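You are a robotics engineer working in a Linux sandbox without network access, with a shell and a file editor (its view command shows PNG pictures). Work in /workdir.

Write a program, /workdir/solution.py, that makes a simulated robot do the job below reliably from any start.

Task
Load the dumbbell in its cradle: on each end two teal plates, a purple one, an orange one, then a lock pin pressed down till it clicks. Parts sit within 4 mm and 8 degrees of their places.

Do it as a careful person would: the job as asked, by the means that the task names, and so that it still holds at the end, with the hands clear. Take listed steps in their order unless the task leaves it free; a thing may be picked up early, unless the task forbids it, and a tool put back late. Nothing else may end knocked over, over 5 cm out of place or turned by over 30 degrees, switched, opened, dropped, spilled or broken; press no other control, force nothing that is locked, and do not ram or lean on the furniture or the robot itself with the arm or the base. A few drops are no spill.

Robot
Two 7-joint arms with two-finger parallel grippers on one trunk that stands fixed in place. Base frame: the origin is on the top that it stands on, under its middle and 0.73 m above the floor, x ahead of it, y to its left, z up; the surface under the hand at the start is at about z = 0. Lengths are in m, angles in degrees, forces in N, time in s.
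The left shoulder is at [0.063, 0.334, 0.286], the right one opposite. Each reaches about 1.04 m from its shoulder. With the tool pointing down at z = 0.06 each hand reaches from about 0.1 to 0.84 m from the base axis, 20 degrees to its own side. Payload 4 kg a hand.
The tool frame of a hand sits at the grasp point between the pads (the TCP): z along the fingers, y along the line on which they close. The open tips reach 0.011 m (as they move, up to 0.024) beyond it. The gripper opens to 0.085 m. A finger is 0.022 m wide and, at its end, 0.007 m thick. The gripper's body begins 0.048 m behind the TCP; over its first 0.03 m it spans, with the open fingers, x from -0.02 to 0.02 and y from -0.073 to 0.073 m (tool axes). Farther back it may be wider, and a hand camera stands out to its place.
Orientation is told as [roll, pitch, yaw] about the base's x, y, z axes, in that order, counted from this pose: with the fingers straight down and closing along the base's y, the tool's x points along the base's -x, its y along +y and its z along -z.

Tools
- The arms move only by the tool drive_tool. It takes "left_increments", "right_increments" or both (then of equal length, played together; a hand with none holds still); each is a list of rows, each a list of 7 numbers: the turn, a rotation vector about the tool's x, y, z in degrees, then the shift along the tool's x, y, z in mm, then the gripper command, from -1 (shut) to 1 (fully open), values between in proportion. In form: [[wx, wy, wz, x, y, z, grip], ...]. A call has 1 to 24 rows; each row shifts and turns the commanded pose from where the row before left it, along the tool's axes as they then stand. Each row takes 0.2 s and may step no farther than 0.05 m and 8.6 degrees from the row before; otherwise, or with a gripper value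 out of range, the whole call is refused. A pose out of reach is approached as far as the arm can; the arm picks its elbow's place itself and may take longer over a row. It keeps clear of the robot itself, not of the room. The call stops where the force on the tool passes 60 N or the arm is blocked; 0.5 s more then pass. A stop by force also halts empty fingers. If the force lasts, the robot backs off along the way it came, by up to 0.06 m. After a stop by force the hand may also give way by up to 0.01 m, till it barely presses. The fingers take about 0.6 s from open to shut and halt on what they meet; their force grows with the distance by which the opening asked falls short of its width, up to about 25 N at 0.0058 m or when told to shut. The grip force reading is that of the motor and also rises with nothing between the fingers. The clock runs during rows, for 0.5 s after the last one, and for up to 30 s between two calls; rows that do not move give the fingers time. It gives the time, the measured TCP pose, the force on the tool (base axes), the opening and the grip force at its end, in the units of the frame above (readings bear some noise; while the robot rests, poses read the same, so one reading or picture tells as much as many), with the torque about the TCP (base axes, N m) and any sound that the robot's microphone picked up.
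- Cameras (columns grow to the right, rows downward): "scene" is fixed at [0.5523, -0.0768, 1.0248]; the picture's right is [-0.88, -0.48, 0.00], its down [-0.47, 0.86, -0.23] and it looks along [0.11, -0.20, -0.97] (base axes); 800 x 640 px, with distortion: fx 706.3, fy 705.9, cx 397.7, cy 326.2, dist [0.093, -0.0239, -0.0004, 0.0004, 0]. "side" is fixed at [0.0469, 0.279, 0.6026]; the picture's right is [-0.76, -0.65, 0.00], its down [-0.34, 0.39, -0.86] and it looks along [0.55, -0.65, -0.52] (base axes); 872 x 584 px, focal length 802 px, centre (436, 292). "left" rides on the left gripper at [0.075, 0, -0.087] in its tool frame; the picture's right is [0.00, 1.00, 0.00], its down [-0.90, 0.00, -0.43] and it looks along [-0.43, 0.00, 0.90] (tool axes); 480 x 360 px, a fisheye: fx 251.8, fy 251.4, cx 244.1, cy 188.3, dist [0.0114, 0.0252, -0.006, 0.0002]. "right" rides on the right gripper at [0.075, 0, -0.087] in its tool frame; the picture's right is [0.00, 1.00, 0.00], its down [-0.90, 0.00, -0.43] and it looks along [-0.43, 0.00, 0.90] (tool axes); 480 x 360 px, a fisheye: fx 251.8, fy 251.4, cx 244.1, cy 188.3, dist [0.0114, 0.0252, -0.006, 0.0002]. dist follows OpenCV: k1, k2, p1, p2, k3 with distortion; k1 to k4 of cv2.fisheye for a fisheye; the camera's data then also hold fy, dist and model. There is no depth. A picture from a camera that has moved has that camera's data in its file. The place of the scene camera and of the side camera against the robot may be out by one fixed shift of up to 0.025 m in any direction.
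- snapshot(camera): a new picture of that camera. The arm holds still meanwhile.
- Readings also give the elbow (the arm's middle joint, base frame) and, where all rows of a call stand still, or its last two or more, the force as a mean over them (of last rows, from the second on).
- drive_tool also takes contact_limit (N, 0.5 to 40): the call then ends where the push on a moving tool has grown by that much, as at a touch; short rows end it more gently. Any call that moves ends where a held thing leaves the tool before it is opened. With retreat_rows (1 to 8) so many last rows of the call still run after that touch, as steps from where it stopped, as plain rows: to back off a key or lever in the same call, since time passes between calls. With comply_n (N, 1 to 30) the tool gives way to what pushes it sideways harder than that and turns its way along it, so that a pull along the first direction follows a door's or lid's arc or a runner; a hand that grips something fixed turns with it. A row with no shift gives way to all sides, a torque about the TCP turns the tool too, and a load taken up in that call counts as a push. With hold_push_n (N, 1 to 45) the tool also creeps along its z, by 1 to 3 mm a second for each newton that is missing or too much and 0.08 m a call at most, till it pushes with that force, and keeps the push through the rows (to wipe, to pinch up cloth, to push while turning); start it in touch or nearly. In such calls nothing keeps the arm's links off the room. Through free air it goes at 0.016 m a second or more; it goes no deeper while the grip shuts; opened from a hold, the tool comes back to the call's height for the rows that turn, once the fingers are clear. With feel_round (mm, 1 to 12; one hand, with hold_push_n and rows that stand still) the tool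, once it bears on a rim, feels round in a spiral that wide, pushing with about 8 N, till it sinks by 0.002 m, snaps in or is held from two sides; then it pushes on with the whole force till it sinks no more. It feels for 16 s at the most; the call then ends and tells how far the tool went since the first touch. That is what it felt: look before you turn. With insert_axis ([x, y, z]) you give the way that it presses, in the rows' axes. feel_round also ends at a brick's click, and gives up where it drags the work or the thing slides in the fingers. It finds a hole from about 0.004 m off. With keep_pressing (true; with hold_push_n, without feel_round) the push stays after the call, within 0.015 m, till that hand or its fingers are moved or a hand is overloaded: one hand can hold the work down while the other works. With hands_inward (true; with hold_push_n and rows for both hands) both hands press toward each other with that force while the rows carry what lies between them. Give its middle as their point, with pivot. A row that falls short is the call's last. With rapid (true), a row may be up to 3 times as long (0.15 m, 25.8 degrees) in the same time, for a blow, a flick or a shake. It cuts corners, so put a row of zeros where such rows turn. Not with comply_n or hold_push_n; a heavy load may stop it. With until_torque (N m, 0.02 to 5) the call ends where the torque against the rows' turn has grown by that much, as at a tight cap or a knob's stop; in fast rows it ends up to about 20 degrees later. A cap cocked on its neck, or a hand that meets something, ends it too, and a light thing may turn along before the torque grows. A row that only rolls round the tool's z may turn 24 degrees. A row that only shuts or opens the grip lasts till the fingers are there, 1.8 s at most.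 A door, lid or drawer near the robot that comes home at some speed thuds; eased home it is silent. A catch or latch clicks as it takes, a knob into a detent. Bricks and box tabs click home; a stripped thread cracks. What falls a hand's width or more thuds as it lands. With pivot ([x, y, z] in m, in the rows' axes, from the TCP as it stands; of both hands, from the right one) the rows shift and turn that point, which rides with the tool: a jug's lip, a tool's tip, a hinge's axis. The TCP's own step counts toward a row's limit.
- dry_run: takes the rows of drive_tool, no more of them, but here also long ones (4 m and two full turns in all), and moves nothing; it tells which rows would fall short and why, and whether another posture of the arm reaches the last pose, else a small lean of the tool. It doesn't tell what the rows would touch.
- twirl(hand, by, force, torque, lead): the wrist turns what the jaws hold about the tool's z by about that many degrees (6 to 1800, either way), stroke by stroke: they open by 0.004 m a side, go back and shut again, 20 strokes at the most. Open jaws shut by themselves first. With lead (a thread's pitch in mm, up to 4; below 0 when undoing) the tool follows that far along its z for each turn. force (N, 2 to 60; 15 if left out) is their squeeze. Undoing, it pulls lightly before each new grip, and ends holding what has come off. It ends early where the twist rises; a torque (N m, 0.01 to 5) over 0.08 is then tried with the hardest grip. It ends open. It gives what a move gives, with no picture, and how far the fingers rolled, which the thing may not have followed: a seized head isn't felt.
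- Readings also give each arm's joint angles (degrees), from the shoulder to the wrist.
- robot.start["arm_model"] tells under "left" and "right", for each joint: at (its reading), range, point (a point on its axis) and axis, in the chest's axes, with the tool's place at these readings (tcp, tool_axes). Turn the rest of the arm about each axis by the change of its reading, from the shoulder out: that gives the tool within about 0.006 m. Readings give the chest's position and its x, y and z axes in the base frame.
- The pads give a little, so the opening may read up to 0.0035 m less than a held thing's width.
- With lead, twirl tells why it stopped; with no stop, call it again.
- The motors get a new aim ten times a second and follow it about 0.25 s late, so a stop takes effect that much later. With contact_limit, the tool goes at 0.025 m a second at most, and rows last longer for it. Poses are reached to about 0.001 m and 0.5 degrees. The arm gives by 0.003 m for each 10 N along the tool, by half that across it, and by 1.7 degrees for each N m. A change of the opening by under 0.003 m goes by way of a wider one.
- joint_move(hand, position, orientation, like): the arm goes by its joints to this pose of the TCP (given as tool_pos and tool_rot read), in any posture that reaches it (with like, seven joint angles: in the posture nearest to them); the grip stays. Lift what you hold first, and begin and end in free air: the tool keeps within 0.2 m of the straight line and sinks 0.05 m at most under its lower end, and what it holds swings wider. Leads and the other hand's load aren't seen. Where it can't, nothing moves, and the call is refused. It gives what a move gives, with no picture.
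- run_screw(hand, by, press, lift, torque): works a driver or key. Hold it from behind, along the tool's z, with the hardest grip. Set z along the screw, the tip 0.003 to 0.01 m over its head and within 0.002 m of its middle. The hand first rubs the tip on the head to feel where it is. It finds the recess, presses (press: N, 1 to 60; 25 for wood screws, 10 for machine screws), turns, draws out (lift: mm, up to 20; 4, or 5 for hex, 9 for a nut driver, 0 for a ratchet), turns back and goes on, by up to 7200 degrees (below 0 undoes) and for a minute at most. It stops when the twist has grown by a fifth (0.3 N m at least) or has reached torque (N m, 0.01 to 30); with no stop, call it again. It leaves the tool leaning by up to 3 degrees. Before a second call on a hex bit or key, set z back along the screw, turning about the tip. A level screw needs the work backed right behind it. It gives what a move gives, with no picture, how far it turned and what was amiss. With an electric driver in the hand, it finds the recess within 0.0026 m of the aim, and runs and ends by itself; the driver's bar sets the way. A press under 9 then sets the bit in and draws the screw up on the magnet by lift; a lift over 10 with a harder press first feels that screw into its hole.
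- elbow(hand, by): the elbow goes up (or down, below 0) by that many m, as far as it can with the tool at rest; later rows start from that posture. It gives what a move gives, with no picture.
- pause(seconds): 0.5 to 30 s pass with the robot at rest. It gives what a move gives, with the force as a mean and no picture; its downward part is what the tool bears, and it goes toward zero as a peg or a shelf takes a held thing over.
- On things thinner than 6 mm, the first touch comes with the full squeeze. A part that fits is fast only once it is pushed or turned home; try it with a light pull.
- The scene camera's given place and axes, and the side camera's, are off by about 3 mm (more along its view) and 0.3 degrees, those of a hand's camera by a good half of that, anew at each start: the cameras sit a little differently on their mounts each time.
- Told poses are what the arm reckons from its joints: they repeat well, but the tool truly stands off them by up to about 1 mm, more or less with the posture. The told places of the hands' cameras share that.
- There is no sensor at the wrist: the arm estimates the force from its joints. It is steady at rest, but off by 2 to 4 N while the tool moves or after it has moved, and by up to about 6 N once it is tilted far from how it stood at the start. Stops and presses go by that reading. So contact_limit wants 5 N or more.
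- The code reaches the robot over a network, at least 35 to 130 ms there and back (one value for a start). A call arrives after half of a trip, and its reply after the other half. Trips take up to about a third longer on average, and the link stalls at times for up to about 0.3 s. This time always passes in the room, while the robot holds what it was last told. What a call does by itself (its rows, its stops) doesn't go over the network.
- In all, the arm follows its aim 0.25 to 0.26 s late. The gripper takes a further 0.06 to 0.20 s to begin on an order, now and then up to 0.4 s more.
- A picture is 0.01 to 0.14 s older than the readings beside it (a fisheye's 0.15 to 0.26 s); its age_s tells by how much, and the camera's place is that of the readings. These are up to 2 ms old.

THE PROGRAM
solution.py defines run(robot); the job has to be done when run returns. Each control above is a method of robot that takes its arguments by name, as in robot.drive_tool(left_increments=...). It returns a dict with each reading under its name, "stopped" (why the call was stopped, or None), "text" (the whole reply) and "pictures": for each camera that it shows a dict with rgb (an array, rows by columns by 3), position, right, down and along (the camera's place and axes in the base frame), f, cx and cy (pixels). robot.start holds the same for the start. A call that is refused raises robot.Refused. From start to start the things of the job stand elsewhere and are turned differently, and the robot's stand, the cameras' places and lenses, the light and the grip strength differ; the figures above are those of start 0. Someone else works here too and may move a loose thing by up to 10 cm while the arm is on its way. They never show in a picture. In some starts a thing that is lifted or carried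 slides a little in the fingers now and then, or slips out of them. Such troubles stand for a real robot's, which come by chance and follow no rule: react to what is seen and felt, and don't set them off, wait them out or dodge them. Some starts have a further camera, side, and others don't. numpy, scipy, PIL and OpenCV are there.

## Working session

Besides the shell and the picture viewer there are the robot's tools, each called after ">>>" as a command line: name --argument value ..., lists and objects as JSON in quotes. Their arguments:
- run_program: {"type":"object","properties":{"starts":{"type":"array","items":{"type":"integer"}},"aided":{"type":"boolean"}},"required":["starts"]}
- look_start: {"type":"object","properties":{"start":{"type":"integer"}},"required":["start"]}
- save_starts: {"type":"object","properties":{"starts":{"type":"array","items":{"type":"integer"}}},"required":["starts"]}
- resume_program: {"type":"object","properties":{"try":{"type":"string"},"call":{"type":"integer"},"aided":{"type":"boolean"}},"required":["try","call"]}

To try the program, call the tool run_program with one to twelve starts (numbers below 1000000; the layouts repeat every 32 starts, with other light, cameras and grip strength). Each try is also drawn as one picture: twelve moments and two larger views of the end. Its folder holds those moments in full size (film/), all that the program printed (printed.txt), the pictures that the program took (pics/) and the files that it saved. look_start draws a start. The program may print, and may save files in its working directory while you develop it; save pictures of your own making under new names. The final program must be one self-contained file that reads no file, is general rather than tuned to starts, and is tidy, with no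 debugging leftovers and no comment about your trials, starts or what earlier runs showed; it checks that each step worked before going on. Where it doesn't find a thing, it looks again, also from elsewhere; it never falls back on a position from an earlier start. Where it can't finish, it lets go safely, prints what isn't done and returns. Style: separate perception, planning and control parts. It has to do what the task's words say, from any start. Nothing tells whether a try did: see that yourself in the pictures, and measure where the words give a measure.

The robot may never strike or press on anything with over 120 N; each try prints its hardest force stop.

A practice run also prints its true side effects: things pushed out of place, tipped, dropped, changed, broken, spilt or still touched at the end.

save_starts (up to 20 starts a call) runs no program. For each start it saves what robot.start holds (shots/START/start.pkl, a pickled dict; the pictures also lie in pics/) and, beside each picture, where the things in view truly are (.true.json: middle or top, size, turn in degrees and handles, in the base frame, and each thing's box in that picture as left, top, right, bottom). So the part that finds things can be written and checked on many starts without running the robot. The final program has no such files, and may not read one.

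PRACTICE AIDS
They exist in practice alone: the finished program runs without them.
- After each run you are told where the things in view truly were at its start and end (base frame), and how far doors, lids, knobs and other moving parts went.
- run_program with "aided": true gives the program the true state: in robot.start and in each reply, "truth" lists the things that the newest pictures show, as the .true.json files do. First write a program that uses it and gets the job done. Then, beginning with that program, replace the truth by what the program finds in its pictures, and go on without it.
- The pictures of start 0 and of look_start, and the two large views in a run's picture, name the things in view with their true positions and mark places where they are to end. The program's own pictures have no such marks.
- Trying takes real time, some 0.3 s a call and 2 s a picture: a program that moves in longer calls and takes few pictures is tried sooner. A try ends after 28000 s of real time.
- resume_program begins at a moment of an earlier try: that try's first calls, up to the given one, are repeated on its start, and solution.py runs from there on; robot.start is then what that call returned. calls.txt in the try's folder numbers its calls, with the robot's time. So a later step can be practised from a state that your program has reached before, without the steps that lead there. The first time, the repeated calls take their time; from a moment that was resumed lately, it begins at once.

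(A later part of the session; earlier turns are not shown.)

```bash
cd /workdir && cat src/00_head.py src/10_geometry.py src/20_shapes.py
```

```text
"""Loads the adjustable dumbbell: the bar into its cradle, four plates on each end, two lock pins."""

import dataclasses
import functools
import itertools
from collections import namedtuple

import cv2
import numpy as np
from scipy import linalg, ndimage
from scipy.spatial import ConvexHull
from scipy.spatial.transform import Rotation
# ======================================================================================
# Geometry: poses are 4 x 4 matrices, shapes are lists of convex solids
# ======================================================================================

MM = 0.001
X, Y, Z = np.eye(3)


def unit(v):
    v = np.asarray(v, float)
    return v / (np.linalg.norm(v, axis=-1, keepdims=True) + 1e-12)


def turn(axis, degrees):
    return Rotation.from_rotvec(unit(axis) * np.radians(degrees)).as_matrix()


def pose(position=(0, 0, 0), axes=None):
    result = np.eye(4)
    result[:3, 3] = position
    if axes is not None:
        result[:3, :3] = axes
    return result


def inverse(frame):
    return pose(-frame[:3, :3].T @ frame[:3, 3], frame[:3, :3].T)


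def apply(frame, points):
    return np.asarray(points, float) @ frame[:3, :3].T + frame[:3, 3]


def shifted(frame, offset):
    return pose(frame[:3, 3] + offset, frame[:3, :3])


def turned(frame, axis, degrees, pivot=None):
    """The frame after a turn about an axis through the pivot (its own origin if none)."""
    pivot = frame[:3, 3] if pivot is None else np.asarray(pivot)
    rotation = turn(axis, degrees)
    return pose(pivot + rotation @ (frame[:3, 3] - pivot), rotation @ frame[:3, :3])


def twist_pose(twist):
    """A pose from a shift (m) and a rotation vector (rad)."""
    return pose(twist[:3], Rotation.from_rotvec(twist[3:]).as_matrix())


def pose_twist(frame):
    return np.r_[frame[:3, 3], Rotation.from_matrix(frame[:3, :3]).as_rotvec()]


def separation(a, b):
    """Distance (m) and angle (degrees) between two poses."""
    twist = pose_twist(inverse(a) @ b)
    return np.linalg.norm(twist[:3]), np.degrees(np.linalg.norm(twist[3:]))


def angle_between(a, b):
    return np.degrees(np.arccos(np.clip((unit(a) * unit(b)).sum(-1), -1, 1)))


def axes_from(z, y):
    """Right-handed axes with this z, and y as near as can be to the given one."""
    z = unit(z)
    y = unit(y - (y @ z) * z)
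    return np.column_stack([np.cross(y, z), y, z])


def axes_along(x):
    """Right-handed axes with this x, and z as near to upright as can be."""
    x = unit(x)
    y = unit(np.cross(Z if abs(x[2]) < 0.99 else Y, x))
    return np.column_stack([x, y, np.cross(x, y)])


def heading(degrees):
    return turn(Z, degrees)[:, 0]


def bearing(direction):
    return np.degrees(np.arctan2(direction[1], direction[0]))


def wrapped(degrees, period=360.0):
    return (degrees + period / 2) % period - period / 2


class Solid:
    """A convex body of one material."""

    def __init__(self, corners, material=None):
        self.corners = np.asarray(corners, float)
        self.material = material
        hull = ConvexHull(self.corners)
        planes, face = np.unique(hull.equations.round(7), axis=0, return_inverse=True)
        face = face.ravel()
        self.normals, self.offsets = planes[:, :3], -planes[:, 3]
        own, slot = np.indices(hull.neighbors.shape).reshape(2, -1)
        other = hull.neighbors[own, slot]
        keep = (own < other) & (face[own] != face[other])
        own, slot, other = own[keep], slot[keep], other[keep]
        self.edge_faces = np.column_stack([face[own], face[other]])
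        self.edge_from = self.corners[hull.simplices[own, (slot + 1) % 3]]
        self.edge_to = self.corners[hull.simplices[own, (slot + 2) % 3]]
        self.triangles = self.corners[hull.simplices]
        self.centre = self.corners.mean(0)
        self.radius = np.linalg.norm(self.corners - self.centre, axis=1).max()

    def distance(self, points):
        """A lower bound of the distance to each point; negative inside."""
        return (points @ self.normals.T - self.offsets).max(-1)

    def entry(self, origin, rays):
        """How far each unit ray runs till it meets the solid; infinite where it misses."""
        result = np.full(len(rays), np.inf)
        towards = self.centre - origin
        near = towards @ towards - (rays @ towards) ** 2 < self.radius ** 2
        if near.any():
            slope = rays[near] @ self.normals.T
            slope[np.abs(slope) < 1e-12] = 1e-12
            reach = (self.offsets - self.normals @ origin) / slope
            enter = np.where(slope < 0, reach, -np.inf).max(1)
            leave = np.where(slope > 0, reach, np.inf).min(1)
            result[near] = np.where((enter < leave) & (enter > 0), enter, np.inf)
        return result

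    def _along_edges(self, chosen, spacing):
        start, step = self.edge_from[chosen], self.edge_to[chosen] - self.edge_from[chosen]
        length = np.linalg.norm(step, axis=1)
        ends = np.cumsum(length)
        places = np.arange(spacing / 2, ends[-1] if len(ends) else 0, spacing)
        index = np.searchsorted(ends, places)
        share = 1 - (ends[index] - places) / length[index]
        return start[index] + share[:, None] * step[index], unit(step[index])

    def outline(self, eye, spacing):
        """Points of the outline as seen from the eye, and the outward direction at each."""
        facing = self.normals @ eye > self.offsets
        points, tangents = self._along_edges(np.not_equal(*facing[self.edge_faces.T]), spacing)
        outward = unit(np.cross(tangents, points - eye))
        return points, outward * np.sign(((points - self.centre) * outward).sum(1))[:, None]

    def skin(self, spacing):
        """Points that cover the surface."""
        points = [self.corners, self._along_edges(slice(None), spacing)[0]]
        for a, b, c in self.triangles:
            count = int(max(np.linalg.norm(b - a), np.linalg.norm(c - a)) / spacing) + 1
            u, v = np.mgrid[1:count, 1:count].reshape(2, -1, 1) / count
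            points.append((a + u * (b - a) + v * (c - a))[(u + v < 1)[:, 0]])
        points = np.vstack(points)
        _, first = np.unique(np.floor(points / spacing), axis=0, return_index=True)
        return points[first]


def box(xs, ys, zs, material=None):
    """A box from its ranges in mm."""
    return Solid(np.array(list(itertools.product(xs, ys, zs))) * MM, material)


def prism(xs, section, material=None):
    """A convex (y, z) section drawn out along x; in mm."""
    return Solid(np.array([(x, y, z) for x in xs for y, z in section]) * MM, material)


def lathe(profile, material=None, sides=40):
    """A convex (x, radius) profile turned about the x axis; in mm."""
    angles = np.arange(sides) * 2 * np.pi / sides
    return Solid(np.array([(x, r * np.cos(a), r * np.sin(a))
                           for x, r in profile for a in angles]) * MM, material)


class Spot:
    """The round mouth of a hole in a solid's surface; in mm."""

    def __init__(self, centre, normal, radius, material):
        self.centre, self.normal = np.array(centre, float) * MM, unit(normal)
        self.radius, self.material = radius * MM, material

    def outline(self, eye, spacing):
        if unit(eye - self.centre) @ self.normal < 0.45:
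            return np.empty((0, 3)), np.empty((0, 3))
        count = max(12, int(2 * np.pi * self.radius / spacing))
        angles = np.arange(count) * 2 * np.pi / count
        _, u, v = axes_along(self.normal).T
        outward = np.outer(np.cos(angles), u) + np.outer(np.sin(angles), v)
        points = self.centre + self.radius * outward
        across = unit(np.cross(np.cross(self.normal, outward), points - eye))
        return points, across * np.sign((across * outward).sum(1))[:, None]


class Shape:
    """Solids and the spots on them, in a frame of their own. A bore of some radius may run along x."""

    def __init__(self, solids, spots=(), spacing=4 * MM, bore=-np.inf):
        self.solids, self.spots, self.spacing, self.bore = solids, spots, spacing, bore
        corners = np.vstack([solid.corners for solid in solids])
        self.low, self.high = corners.min(0), corners.max(0)

    def skin(self):
        return np.vstack([solid.skin(self.spacing) for solid in self.solids])


class Thing:
    """A shape at a pose in the base frame."""

    def __init__(self, kind, shape, frame):
        self.kind, self.shape, self.frame = kind, shape, frame

    @property
    def position(self):
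        return self.frame[:3, 3]

    @property
    def axis(self):
        return self.frame[:3, 0]

    def at(self, frame):
        return Thing(self.kind, self.shape, frame)

    @property
    def skin(self):
        return apply(self.frame, self.shape.skin)

    @property
    def bounds(self):
        """The lowest and the highest corner of a box round it, along the base's axes."""
        middle = apply(self.frame, (self.shape.low + self.shape.high) / 2)
        half = np.abs(self.frame[:3, :3]) @ (self.shape.high - self.shape.low) / 2
        return middle - half, middle + half

    def distances(self, points, enough):
        """The distances (negative inside) of those points that may be nearer than `enough`."""
        local = apply(inverse(self.frame), points)
        local = local[((local > self.shape.low - enough) & (local < self.shape.high + enough)).all(1)]
        if not len(local):
            return np.empty(0)
        nearest = np.min([solid.distance(local) for solid in self.shape.solids], axis=0)
        return np.maximum(nearest, self.shape.bore - np.hypot(local[:, 1], local[:, 2]))

    def clearance(self, points, enough):
        return self.distances(points, enough).min(initial=enough)

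    def cast(self, eye, rays):
        """For each ray, how far it runs to this thing and the material that it meets."""
        origin, local = apply(inverse(self.frame), eye), rays @ self.frame[:3, :3]
        depths = np.array([solid.entry(origin, local) for solid in self.shape.solids])
        materials = np.array([solid.material or "" for solid in self.shape.solids])
        return depths.min(0), materials[depths.argmin(0)]
# ======================================================================================
# The shapes of the kit and of the gripper (sizes in mm, named lengths in m)
# ======================================================================================

ENDS = {-1: "near", 1: "far"}
LOADING_ORDER = ("teal", "teal", "purple", "orange")
PLATE_RADIUS = {"teal": 44.3 * MM, "purple": 34.6 * MM, "orange": 27.6 * MM}
PLATE_THICKNESS = {"teal": 11.5 * MM, "purple": 9.9 * MM, "orange": 8.2 * MM}
BORE_RADIUS = 11 * MM
PLATE_SAG = 1 * MM                              # a plate's middle under the axis of its sleeve
SEAT_HEIGHT = 59 * MM                           # the bar's axis over the bench, in the cradle
COLLAR_FACE, PIN_HOLE, BAR_END = 54 * MM, 105.5 * MM, 123 * MM      # from the bar's middle
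SLEEVE_RADIUS, HANDLE_RADIUS, COLLAR_RADIUS, BAR_BLOCK = 10 * MM, 13 * MM, 20 * MM, 28 * MM
PIN_HEAD, PIN_SHAFT, PIN_RADIUS, SHAFT_RADIUS = 16 * MM, 26 * MM, 9 * MM, 2.3 * MM
PIN_RISES = (0, 5 * MM, 17 * MM)                # a pin that is home, on its catch, on the rim of a loose plate
RACK_FLOOR, RACK_BLOCK = 10 * MM, 24 * MM
RACK_SLOTS = (-90, -45, 0, 45)
RACK_HOLE = np.array([90, 0, 38]) * MM


def plate_place(index):
    """How far from the bar's middle the middle of this plate belongs."""
    thicknesses = [PLATE_THICKNESS[colour] for colour in LOADING_ORDER[:index + 1]]
    return COLLAR_FACE + sum(thicknesses) - thicknesses[-1] / 2


def pin_mouth(end):
    """Where a pin enters this end of the bar, in the bar's frame."""
    return np.array([end * PIN_HOLE, 0, SLEEVE_RADIUS])


def mirrored(values, side):
    return [side * value for value in values]


def plate_shape(colour):
    radius, half, bevel = PLATE_RADIUS[colour] / MM, PLATE_THICKNESS[colour] / MM / 2, 2
    return Shape([lathe([(-half, radius - bevel), (bevel - half, radius),
                         (half - bevel, radius), (half, radius - bevel)], colour)], bore=BORE_RADIUS)


def bar_shape():
    """x runs along the bar; z points out of the faces marked TOP."""
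    key = [(-14, 14), (14, 14), (14, -6), (6, -14), (-6, -14), (-14, -6)]
    solids, spots = [lathe([(-32, 13), (32, 13)], "black", 24)], []
    for side in (-1, 1):
        solids += [prism(mirrored((32, 50), side), key, "steel"),
                   lathe([(side * 50, 20), (side * COLLAR_FACE / MM, 20)], "steel", 32),
                   lathe([(side * 54, 10), (side * 120, 10), (side * 122.5, 7.5)], "steel", 24)]
        spots += [Spot((side * PIN_HOLE / MM, 0, up * 9.8), up * Z, 2.9, "hole") for up in (-1, 1)]
    return Shape(solids, spots)


def pin_shape():
    """The origin is the middle of the head; x points to the tip."""
    half, tip = PIN_HEAD / MM / 2, (PIN_HEAD / 2 + PIN_SHAFT) / MM
    return Shape([lathe([(-half, 7.4), (1.4 - half, 8.9), (half, 8.9)], "red", 24),
                  lathe([(half, 2.3), (tip - 2.5, 2.3), (tip, 1.2)], "steel", 12)])


def notched_post(xs, half_width, floor, seat, top, material):
    """Two cheeks and a sill round the notch that takes one of the bar's blocks."""
    solids = [box(xs, (-half_width, half_width), (floor, seat - 14), material)]
    for side in (-1, 1):
        cheek = [(6.5, seat - 14), (15.5, seat - 5), (half_width, seat - 5), (half_width, seat - 14)]
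        horn = [(15.5, seat - 5), (15.5, top - 3), (18, top), (half_width, top), (half_width, seat - 5)]
        solids += [prism(xs, [(side * y, z) for y, z in part], material) for part in (cheek, horn)]
    return solids


def cradle_shape():
    solids = [box((-99, 99), (-54, 54), (0, 12), "black")]
    for side in (-1, 1):
        solids.append(box(mirrored((99, 121), side), (-11.5, 11.5), (0, 4), "black"))
        solids += notched_post(mirrored((34, 48), side), 30, 12, SEAT_HEIGHT / MM, 62, "black")
    return Shape(solids)


def rest_shape():
    solids = [box((-55, 55), (-30, 30), (3, 10), "wood")]
    for side in (-1, 1):
        solids += notched_post(mirrored((34, 48), side), 29, 10, 32, 37, "wood")
    return Shape(solids)


def rack_shape():
    """x points to the block that holds a pin."""
    solids = [box((-110, 110), (-30, 30), (3, 10), "wood"), box((78, 102), (-12, 12), (10, 38), "wood")]
    for slot in RACK_SLOTS:
        solids += [box((slot + side * 6.5, slot + side * 11), (-27, 27), (10, 19), "wood") for side in (-1, 1)]
    return Shape(solids, [Spot(RACK_HOLE / MM, Z, 3.2, "hole")])


SHAPES = {"bar": bar_shape(), "pin": pin_shape(), "cradle": cradle_shape(), "rest": rest_shape(),
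          "rack": rack_shape(), **{colour: plate_shape(colour) for colour in PLATE_RADIUS}}
BENCH = Thing("bench", Shape([box((-2000, 2000), (-2000, 2000), (-400, 0))]), pose())


def make(kind, frame):
    return Thing(kind, SHAPES[kind], frame)


def name_of(thing):
    return f"{thing.kind} plate" if thing.kind in PLATE_RADIUS else thing.kind


def finger_reach(gap):
    """How far the finger tips stand beyond the TCP at this opening."""
    return np.sqrt(0.0575 ** 2 - (gap / 2 - 0.0055) ** 2) - 0.033


@functools.lru_cache(maxsize=None)
def gripper_shape(gap_mm):
    """The fingers, their links and the gripper's body in the tool frame."""
    h, tip = gap_mm / 2, finger_reach(gap_mm * MM) / MM
    crank = (62 - 5 * (1 - gap_mm / 85) ** 2, -89.5 + 24 * (1 - gap_mm / 85))

    def link(width, side, *joints):
        angles = np.arange(8) * np.pi / 4
        return prism((-width, width), [(side * (y + 6.5 * np.cos(a)), z + 6.5 * np.sin(a))
                                       for y, z in joints for a in angles])

    solids = []
    for side in (-1, 1):
        solids += [box((-11, 11), mirrored((h, h + 7.5), side), (tip - 38, tip), "black"),
                   prism((-7.5, 7.5), [(side * (h + y), tip + z) for y, z in
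                                       ((7, -1), (13, -4), (14.5, -40), (7, -40))]),
                   link(13.5, side, (h + 7.7, tip - 44.5), (h + 25.7, tip - 51)),
                   link(19.5, side, (h + 7.7, tip - 51), (13.2, -77.5)),
                   link(13.5, side, (h + 25.7, tip - 51), crank)]
    body = [box((-20, 20), (-24, 24), (-70, -50)), box((-19, 19), (-43, 43), (-140, -64)),
            box((-30, 30), (-38, 38), (-145, -66))]
    return Shape(solids + body)


def wrist_shape():
    """The camera, its bracket and the wrist in the tool frame."""
    housing = [(x, y, z) for y in (-23, 23) for x, z in ((54, -95), (96, -75), (112, -108), (70, -128))]
    angles = np.arange(16) * np.pi / 8
    wrist = [(48 * np.cos(a), 48 * np.sin(a), z) for a in angles for z in (-125, -360)]
    bracket = box((30, 80), (-12, 12), (-150, -110))
    return Shape([Solid(np.array(housing) * MM), Solid(np.array(wrist) * MM), bracket], spacing=10 * MM)


WRIST = wrist_shape()
```

```bash
cd /workdir && cat src/47_dumbbell.py src/50_reach.py src/52_grasps.py
```

```text
class Dumbbell:
    """How far the dumbbell is put together, read from the scene."""

    def __init__(self, scene):
        self.scene, self.cradle, self.bar = scene, scene.one("cradle"), scene.one("bar")
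        self.offset = apply(inverse(self.cradle.frame), self.bar.position) - SEAT_HEIGHT * Z
        self.roll = angle_between(self.bar.frame[:3, 2], Z)
        self.in_cradle = (np.abs(self.offset) < 12 * MM).all() and abs(self.bar.axis @ self.cradle.axis) > 0.99
        self.seated = self.in_cradle and self.roll < 8 and (np.abs(self.offset) < 3.5 * MM).all()

    def top_odds_by_height(self):
        """The notches take the bar only with its top up; upside down it stays high on them."""
        if not self.in_cradle or abs(wrapped(self.roll, 180)) > 10 or 3 * MM < self.offset[2] < 6.5 * MM:
            return 0
        return 10 if (self.offset[2] < 5 * MM) == (self.roll < 90) else -10

    def _local(self, thing):
        return apply(inverse(self.bar.frame), thing.position)

    def plates(self, end):
        """The plates on this end, from the collar outwards."""
        places = {plate: self._local(plate) * [end, 1, 1] for plate in self.scene.of(*PLATE_RADIUS)}
        return sorted((plate for plate, (x, y, z) in places.items() if 0 < x < BAR_END and np.hypot(y, z) < 8 * MM),
                      key=lambda plate: places[plate][0])

    def in_order(self, end):
        colours = tuple(plate.kind for plate in self.plates(end))
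        return colours == LOADING_ORDER[:len(colours)]

    def looseness(self, end):
        """How far the outermost plate stands off its place."""
        plates = self.plates(end)
        return end * self._local(plates[-1])[0] - plate_place(len(plates) - 1) if plates else 0.0

    def is_tight(self, end):
        holds_pin_up = self.pin(end) and self.pin_rise(end) > 12 * MM
        return self.looseness(end) < (0.8 if holds_pin_up else 2) * MM

    def _pin_offset(self, pin, end):
        return self._local(pin) - pin_mouth(end) - PIN_HEAD / 2 * Z

    def pin(self, end):
        """The pin that stands in this end's hole, if any."""
        return next((pin for pin in self.scene.of("pin") if is_upright(pin)
                     and (np.abs(self._pin_offset(pin, end)) < [5 * MM, 5 * MM, PIN_SHAFT]).all()), None)

    def pin_rise(self, end):
        return self._pin_offset(self.pin(end), end)[2]

    def is_locked(self, end):
        return self.pin(end) in self.scene.clicked and self.pin_rise(end) < 2.5 * MM

    def parts(self):
        return [part for end in ENDS for part in (*self.plates(end), self.pin(end)) if part]

    def square_up(self):
        """Gives a seated bar the pose that the notches leave it, and centres the notches on it."""
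        if self.seated:
            self.cradle.frame = self.cradle.frame @ pose([0, self.offset[1], 0])
            if self.bar.axis @ self.cradle.axis < 0:
                self.bar.frame = turned(self.bar.frame, Z, 180)
            displace([self.bar, *self.parts()], self._seat())

    def _seat(self):
        seat = self.cradle.frame @ pose([self.offset[0], 0, SEAT_HEIGHT])
        return seat if seat[:3, 0] @ self.bar.axis > 0 else turned(seat, Z, 180)

    def outer_parts(self):
        """The parts that show well: the pins, and the last plate on each end."""
        return [part for end in ENDS for part in (*self.plates(end)[-1:], self.pin(end)) if part]

    def refit(self, views, parts):
        """Refits the seated bar and some parts on it. Returns those that the views contradict."""
        axes = self.bar.frame[:3, :3]
        verdicts = [self.scene.confirm(self.bar, views, leeway([1.5, 0.4, 0], 0, axes), [self._seat()], self.parts())]
        for part in parts:
            along = self._local(part)[0]
            if part.kind == "pin":
                guesses = [pose(pin_mouth(np.sign(along)) + (PIN_HEAD / 2 + rise) * Z, axes_along(-Z))
                           for rise in PIN_RISES]
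                allowed = leeway([0.2, 0.2, 1], [1, 1, 0], axes)
            else:
                guesses, allowed = [pose([along, 0, -PLATE_SAG])], leeway([2, 0.1, 0], [0, 0.5, 0.5], axes)
            verdicts.append(self.scene.confirm(part, views, allowed, [self.bar.frame @ guess for guess in guesses]))
        return [thing for thing, verdict in zip([self.bar, *parts], verdicts) if verdict is False]
# ======================================================================================
# Planning, part 1: what the arm can reach
# ======================================================================================

DOWN = np.diag([-1.0, 1.0, -1.0])
FULL_OPENING = 0.085
CAMERA_PLACE = np.array([0.075, 0.0, -0.087])
CAMERA_SIGHT = unit([-0.43, 0.0, 0.90])


def downward(yaw, lean=(0, 0, 0)):
    """Tool axes: fingers down at this yaw, then leant by a rotation vector (degrees)."""
    return Rotation.from_rotvec(lean, degrees=True).as_matrix() @ turn(Z, yaw) @ DOWN


def lean_of(tool):
    return angle_between(-Z, tool[..., :3, 2])


def viewpoint(target, axes, distance):
    """The tool pose from which the hand's camera has the target in the middle of its picture."""
    return pose(target - axes @ (CAMERA_PLACE + distance * CAMERA_SIGHT), axes)


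class Reach:
    """The arm as a shoulder, an elbow that is up and a wrist."""

    def __init__(self, start, hand):
        model = start["arm_model"][hand]
        chest = pose(start["chest position"], np.array(start["chest axes"]).T)
        joints = apply(chest, model["point"])
        self.shoulder = np.r_[joints[0, :2], joints[1, 2]]
        self.upper = np.linalg.norm(joints[3] - joints[1])
        self.fore = np.linalg.norm(joints[5] - joints[3])
        self.hand = np.linalg.norm(apply(chest, model["tcp"]) - joints[5])
        self.limits = np.abs(model["range"]).max(1)
        self.longest = self.upper + self.fore - 9 * MM

    def span(self, tool):
        """From the shoulder to the wrist."""
        return tool[..., :3, 3] - self.hand * tool[..., :3, 2] - self.shoulder

    def effort(self, tools):
        """How awkward each pose is: about 0 with the fingers down at middle range, infinite out of reach."""
        span = self.span(tools)
        length, outward = np.linalg.norm(span, axis=-1, keepdims=True), unit(span)
        cosine = np.clip((self.upper ** 2 + length ** 2 - self.fore ** 2) / (2 * self.upper * length), -1, 1)
        upper = self.upper * (cosine * outward + np.sqrt(1 - cosine ** 2) * unit(Z - outward[..., 2:] * outward))
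        fore, fingers, length = span - upper, tools[..., :3, 2], length[..., 0]
        roll = np.maximum(*(angle_between(np.cross(a, b), tools[..., :3, 1]) for a, b in ((fingers, fore), (span, Z))))
        allowed = ((length < self.longest) & (angle_between(upper, fore) < self.limits[3] - 8)
                   & (angle_between(fore, fingers) < self.limits[5] - 4) & (roll < self.limits[6] - 30))
        effort = ((lean_of(tools) / 25) ** 2 + (np.maximum(length - self.longest + 0.04, 0) / 0.02) ** 2
                  + np.maximum(0.35 - length, 0) / 0.03 + (roll / 130) ** 8 - 0.2 * tools[..., 1, 0])
        return np.where(allowed, effort, np.inf)

    def allows(self, tools):
        return np.isfinite(self.effort(np.asarray(tools))).all()

    def within(self, tool, most=40):
        """The pose, leant as little as it takes to bring it into reach."""
        span = self.span(tool)
        way = np.sign(np.linalg.norm(span) - 0.7 * self.longest)
        leant = (turned(tool, np.cross(span, Z), way * lean) for lean in range(most + 1))
        return next(filter(self.allows, leant), tool)

    def backed(self, tool, distance):
        """The pose drawn back along the fingers."""
        return self.within(shifted(tool, -distance * tool[:3, 2]))

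    def _lean_and_yaw(self, tool):
        """The inverse of `downward`, with the yaw counted within the last joint's range."""
        lean = unit(np.cross(-Z, tool[:3, 2])) * lean_of(tool)
        level = Rotation.from_rotvec(-lean, degrees=True).as_matrix() @ tool[:3, :3] @ DOWN
        middle = bearing(self.span(tool)) + 180
        return lean, middle + wrapped(bearing(level[:, 0]) - middle)

    def path(self, waypoints, step, swing=8.0):
        """Poses along straight lines, close enough to be rows; the wrist never rolls past its end."""
        poses = []
        for start, end in zip(waypoints, waypoints[1:]):
            (lean0, yaw0), (lean1, yaw1) = self._lean_and_yaw(start), self._lean_and_yaw(end)
            if abs(wrapped(yaw1 - yaw0)) < 20:
                yaw1 = yaw0 + wrapped(yaw1 - yaw0)
            shift = end[:3, 3] - start[:3, 3]
            angle = abs(yaw1 - yaw0) + np.linalg.norm(lean1 - lean0)
            count = int(np.ceil(max(np.linalg.norm(shift) / step, angle / swing, 1e-9)))
            poses += [pose(start[:3, 3] + share * shift,
                           downward(yaw0 + share * (yaw1 - yaw0), lean0 + share * (lean1 - lean0)))
                      for share in np.arange(1, count + 1) / count]
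        return poses
# ======================================================================================
# Planning, part 2: how things are gripped and where they go
# ======================================================================================

FINGER_HALF_WIDTH = 11 * MM
RELEASE_PLAY = 7 * MM
BORE_DIP = 7 * MM                   # how deep the corner of a finger fits into a plate's bore


@dataclasses.dataclass(eq=False)
class Grasp:
    stance: np.ndarray                  # the tool in the thing's frame as it lies
    hold: np.ndarray                    # the same once the pads have closed
    width: float
    opening: float
    cost: float

    def holding(self, thing, tool):
        """The grasp for the thing as it now sits in the tool."""
        hold = inverse(thing.frame) @ tool
        return dataclasses.replace(self, stance=hold, hold=hold)


def pinches(thing, centre, closing, approach, width, seats, cost=0.0, settled=None):
    """Grasps whose pads close along one direction while the fingers point along another.

    A seat is: how far (mm) the pads' middle stands beside the centre, how far their tips reach
    past it, and a cost. `settled` is the frame into which the closing pads tip the thing.
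    """
    settled = thing.frame if settled is None else settled
    for (side, depth, seat_cost), flip in itertools.product(seats, (1, -1)):
        axes = axes_from(approach, flip * closing)
        tool = pose(centre + axes @ [flip * side * MM, 0, depth * MM - finger_reach(width)], axes)
        stance, hold = inverse(thing.frame) @ tool, inverse(settled) @ tool
        swing = 2 * np.linalg.norm(stance[:3, 3] - hold[:3, 3])
        for play, play_cost in ((15 * MM, 0), (9 * MM, 1)):
            yield Grasp(stance, hold, width, min(width + play + swing, FULL_OPENING), cost + seat_cost + play_cost)


def corner_pinches(thing, centre, closing, lean, width, places):
    """Grasps from above, leant about the closing direction, that bring a corner of the pads low.

    A place is: how far (mm) that corner lies under the centre, how far ahead of it, and a cost.
    """
    up = unit(Z - closing[2] * closing)
    sine, cosine = np.sin(np.radians(lean)), np.cos(np.radians(lean))
    corner = np.sign(lean) * FINGER_HALF_WIDTH / MM
    seats = [(dip * sine - corner - ahead * cosine, dip * cosine + ahead * sine, cost) for dip, ahead, cost in places]
    return pinches(thing, centre, closing, sine * np.cross(closing, up) - cosine * up, width, seats)


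def face_grasps(plate):
    """By the faces, clear of the bore.

    The pads straighten a plate that leans a little, which frees it in its pocket, or tip it to reach it.
    """
    radius, lean = PLATE_RADIUS[plate.kind], 90 - angle_between(plate.axis, Z)
    straightening = lean if abs(lean) < 14 else 0
    seats = [(0, -14.5, 0)] + [(0, overlap - radius / MM, 4) for overlap in (17, 11) if radius / MM - overlap > 17]
    for tip in (0, -5, 5):
        settled = turned(plate.frame, np.cross(Z, plate.axis), straightening + tip, plate.position - radius * Z)
        axis = settled[:3, 0]
        for spin in range(-50, 51, 10):
            yield from pinches(plate, settled[:3, 3], axis, turn(axis, spin) @ -axes_along(axis)[:, 2],
                               PLATE_THICKNESS[plate.kind], seats, abs(tip) / 2, settled)


def rim_grasps(plate):
    """Across the rim; from the rim to the bore if a plate that lies flat is wider than the hand opens."""
    radius, half = PLATE_RADIUS[plate.kind], PLATE_THICKNESS[plate.kind] / MM / 2
    flat = abs(plate.axis[2]) > 0.95
    level = unit(np.cross(axes_along(plate.axis)[:, 2] if flat else Z, plate.axis))
    for closing in (turn(plate.axis, spin) @ level for spin in (range(0, 360, 15) if flat else (0, 180))):
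        if 2 * radius < FULL_OPENING:
            places = [(half - 2.7, 0, 9), (half - 1.4, 0, 8)] if flat else [(9, 0, 8)]
            for lean in (0, 25, 35, 45):
                yield from corner_pinches(plate, plate.position, closing, lean, 2 * radius, places)
        elif flat:
            inner = np.sqrt(BORE_RADIUS ** 2 - BORE_DIP ** 2)
            for lean in (-45, 45):
                yield from corner_pinches(plate, plate.position + (radius + inner) / 2 * closing, closing, lean,
                                          radius - inner, [(BORE_DIP / MM - half, 0, 8)])


def plate_grasps(plate):
    return itertools.chain(face_grasps(plate) if abs(plate.axis[2]) < 0.85 else (), rim_grasps(plate))


def bar_grasps(bar):
    """By the handle, from any side of it, or else by one of the square blocks."""
    seats = [(side, depth, cost + abs(side) / 9) for side in (0, -9, 9, -18, 18)
             for depth, cost in ((16, 0), (11, 0.5), (7.5, 1.5), (5, 3))]
    for spin in range(-65, 66, 5):
        _, across, up = (turn(bar.axis, spin) @ axes_along(bar.axis)).T
        yield from pinches(bar, bar.position, across, -up, 2 * HANDLE_RADIUS, seats)
    for along, quarter in itertools.product((-35, 35, -38, 38), range(4)):
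        _, across, up = (turn(bar.axis, 90 * quarter) @ bar.frame[:3, :3]).T
        if up[2] > 0.8:
            yield from pinches(bar, bar.position + along * MM * bar.axis, across, -up, BAR_BLOCK, [(0, 9, 6)])


def upright_pin_grasps(pin):
    """By its head."""
    seats = [(side, depth, cost) for side in (-4.5, 4.5) for depth, cost in ((11, 0), (5.5, 0.5))]
    for yaw, lean in itertools.product(range(0, 180, 15), (0, -7, 7, -15, 15)):
        closing = turn(pin.axis, yaw) @ pin.frame[:3, 1]
        yield from pinches(pin, pin.position, closing, turn(closing, lean) @ pin.axis, 2 * PIN_RADIUS, seats)


def inverted_pin_grasps(pin):
    """By its shaft, aslant, so that it can be laid down."""
    for yaw in range(0, 360, 15):
        closing = turn(pin.axis, yaw) @ pin.frame[:3, 1]
        yield from pinches(pin, pin.position + 24 * MM * pin.axis, closing, turn(closing, 40) @ -pin.axis,
                           2 * SHAFT_RADIUS, [(side, 4, 0) for side in (-6.5, 6.5)])


def lying_pin_grasps(pin):
    """Lengthwise, or by its head with the corners of the pads."""
    down = -axes_along(pin.axis)[:, 2]
    for middle, width, depth, cost in ((PIN_SHAFT / 2, PIN_HEAD + PIN_SHAFT, 6, 2), (0, PIN_HEAD, -4, 5)):
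        yield from pinches(pin, pin.position + middle * pin.axis, pin.axis, down, width,
                           [(side, depth, cost + abs(side) / 5) for side in (0, -5, 5, -8, 8)])
    for roll, lean in itertools.product((0, -15, 15, -30, 30), (-15, 0, 15, 30, 40, 50)):
        closing = turn(pin.axis, roll) @ axes_along(pin.axis)[:, 1]
        places = [(dip, ahead, 6 - dip + abs(ahead) / 3 + abs(roll) / 15) for dip in (6, 3.5) for ahead in (0, -4, 4)]
        yield from corner_pinches(pin, pin.position, closing, lean, 2 * PIN_RADIUS, places)


def pin_grasps(pin):
    if is_upright(pin):
        return upright_pin_grasps(pin)
    return inverted_pin_grasps(pin) if angle_between(pin.axis, Z) < 30 else lying_pin_grasps(pin)


def rack_grasps(rack):
    """By the block at its end."""
    for lean in (0, -15, 15, -30, 30):
        yield from pinches(rack, apply(rack.frame, RACK_HOLE) - 12 * MM * Z, rack.frame[:3, 1],
                           turn(rack.frame[:3, 1], lean) @ -Z, RACK_BLOCK, [(0, 9, 0), (0, 3, 1)])


def grasps_for(thing):
    return {"bar": bar_grasps, "pin": pin_grasps, "rack": rack_grasps}.get(thing.kind, plate_grasps)(thing)


@dataclasses.dataclass(eq=False)
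class Berth:
    """Where a thing goes."""

    host: Thing
    seats: list                         # the frames that will do, in the host's frame
    inward: np.ndarray                  # the way in, in the host's frame
    lead: float                         # how far before its seat the thing is lined up
    slack: float                        # how far short of its seat the hand may plan to let go
    grace: float = MM                   # how much shorter still will do if the way in is blocked
    force: float = 8                    # the push at which it counts as blocked
    pace: float = 3 * MM                # the length of a row on the way in

    def frame(self, seat, short=0.0):
        return self.host.frame @ shifted(seat, -short * self.inward)

    def nudged(self, seat, hold, nudge):
        """The seat moved across the way in (mm): first as a thing can shift between the pads, then crosswise."""
        first = np.cross((seat @ hold)[:3, 1], self.inward)
        first = unit(first) if np.linalg.norm(first) > 0.5 else Z
        return shifted(seat, (nudge[0] * first + nudge[1] * np.cross(first, self.inward)) * MM)

    def resting(self, seat, short):
        """Where a thing comes to rest that is let go short of its seat."""
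        if self.host.kind != "bar":
            return self.frame(seat)
        return shifted(self.frame(seat, short), -PLATE_SAG * abs(self.inward[0]) * Z)


def spun(position, directions, step):
    """Frames at a position with x along each direction, at all spins about it."""
    return [pose(position, turn(direction, spin) @ axes_along(direction))
            for direction in directions for spin in range(0, 360, step)]


def cradle_berth(cradle, rolls=(0,)):
    """The cradle's notches. A bar that is rolled sits higher in them."""
    rise = 7 * MM if any(rolls) else 0
    seats = [pose((SEAT_HEIGHT + rise) * Z, turn(Z, yaw) @ turn(X, roll)) for yaw in (0, 180) for roll in rolls]
    return Berth(cradle, seats, -Z, 28 * MM, 10 * MM - rise / 2)


def sleeve_berth(bar, end, index):
    """A plate's place. Its bore has the play to go on a little askew, which lets the hand reach farther."""
    middle, thickness = plate_place(index), PLATE_THICKNESS[LOADING_ORDER[index]]
    room = BAR_END - middle
    directions = [side * turn(Y, tilt) @ X for tilt in ((0, -3.5) if end > 0 else (0,)) for side in (1, -1)]
    return Berth(bar, spun(end * middle * X, directions, 10), -end * X,
                 room + thickness / 2 + 9 * MM, room - thickness / 2 - 3 * MM, force=15)


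def hole_berth(bar, end):
    """Short of the catch: a push on that would rock the bar and shake the plates loose."""
    rise = 10 * MM
    return Berth(bar, spun(pin_mouth(end) + (PIN_HEAD / 2 + rise) * Z, [-Z], 15), -Z,
                 PIN_SHAFT - rise + 8 * MM, 3 * MM, grace=8 * MM, pace=1.2 * MM)


def block_berth(rack):
    return Berth(rack, spun(RACK_HOLE + PIN_HEAD / 2 * Z, [-Z], 15), -Z,
                 PIN_SHAFT + 8 * MM, 15 * MM, grace=3 * MM, force=6, pace=MM)


def bench_berth(seats):
    return Berth(BENCH, seats, -Z, 25 * MM, 4 * MM)
```

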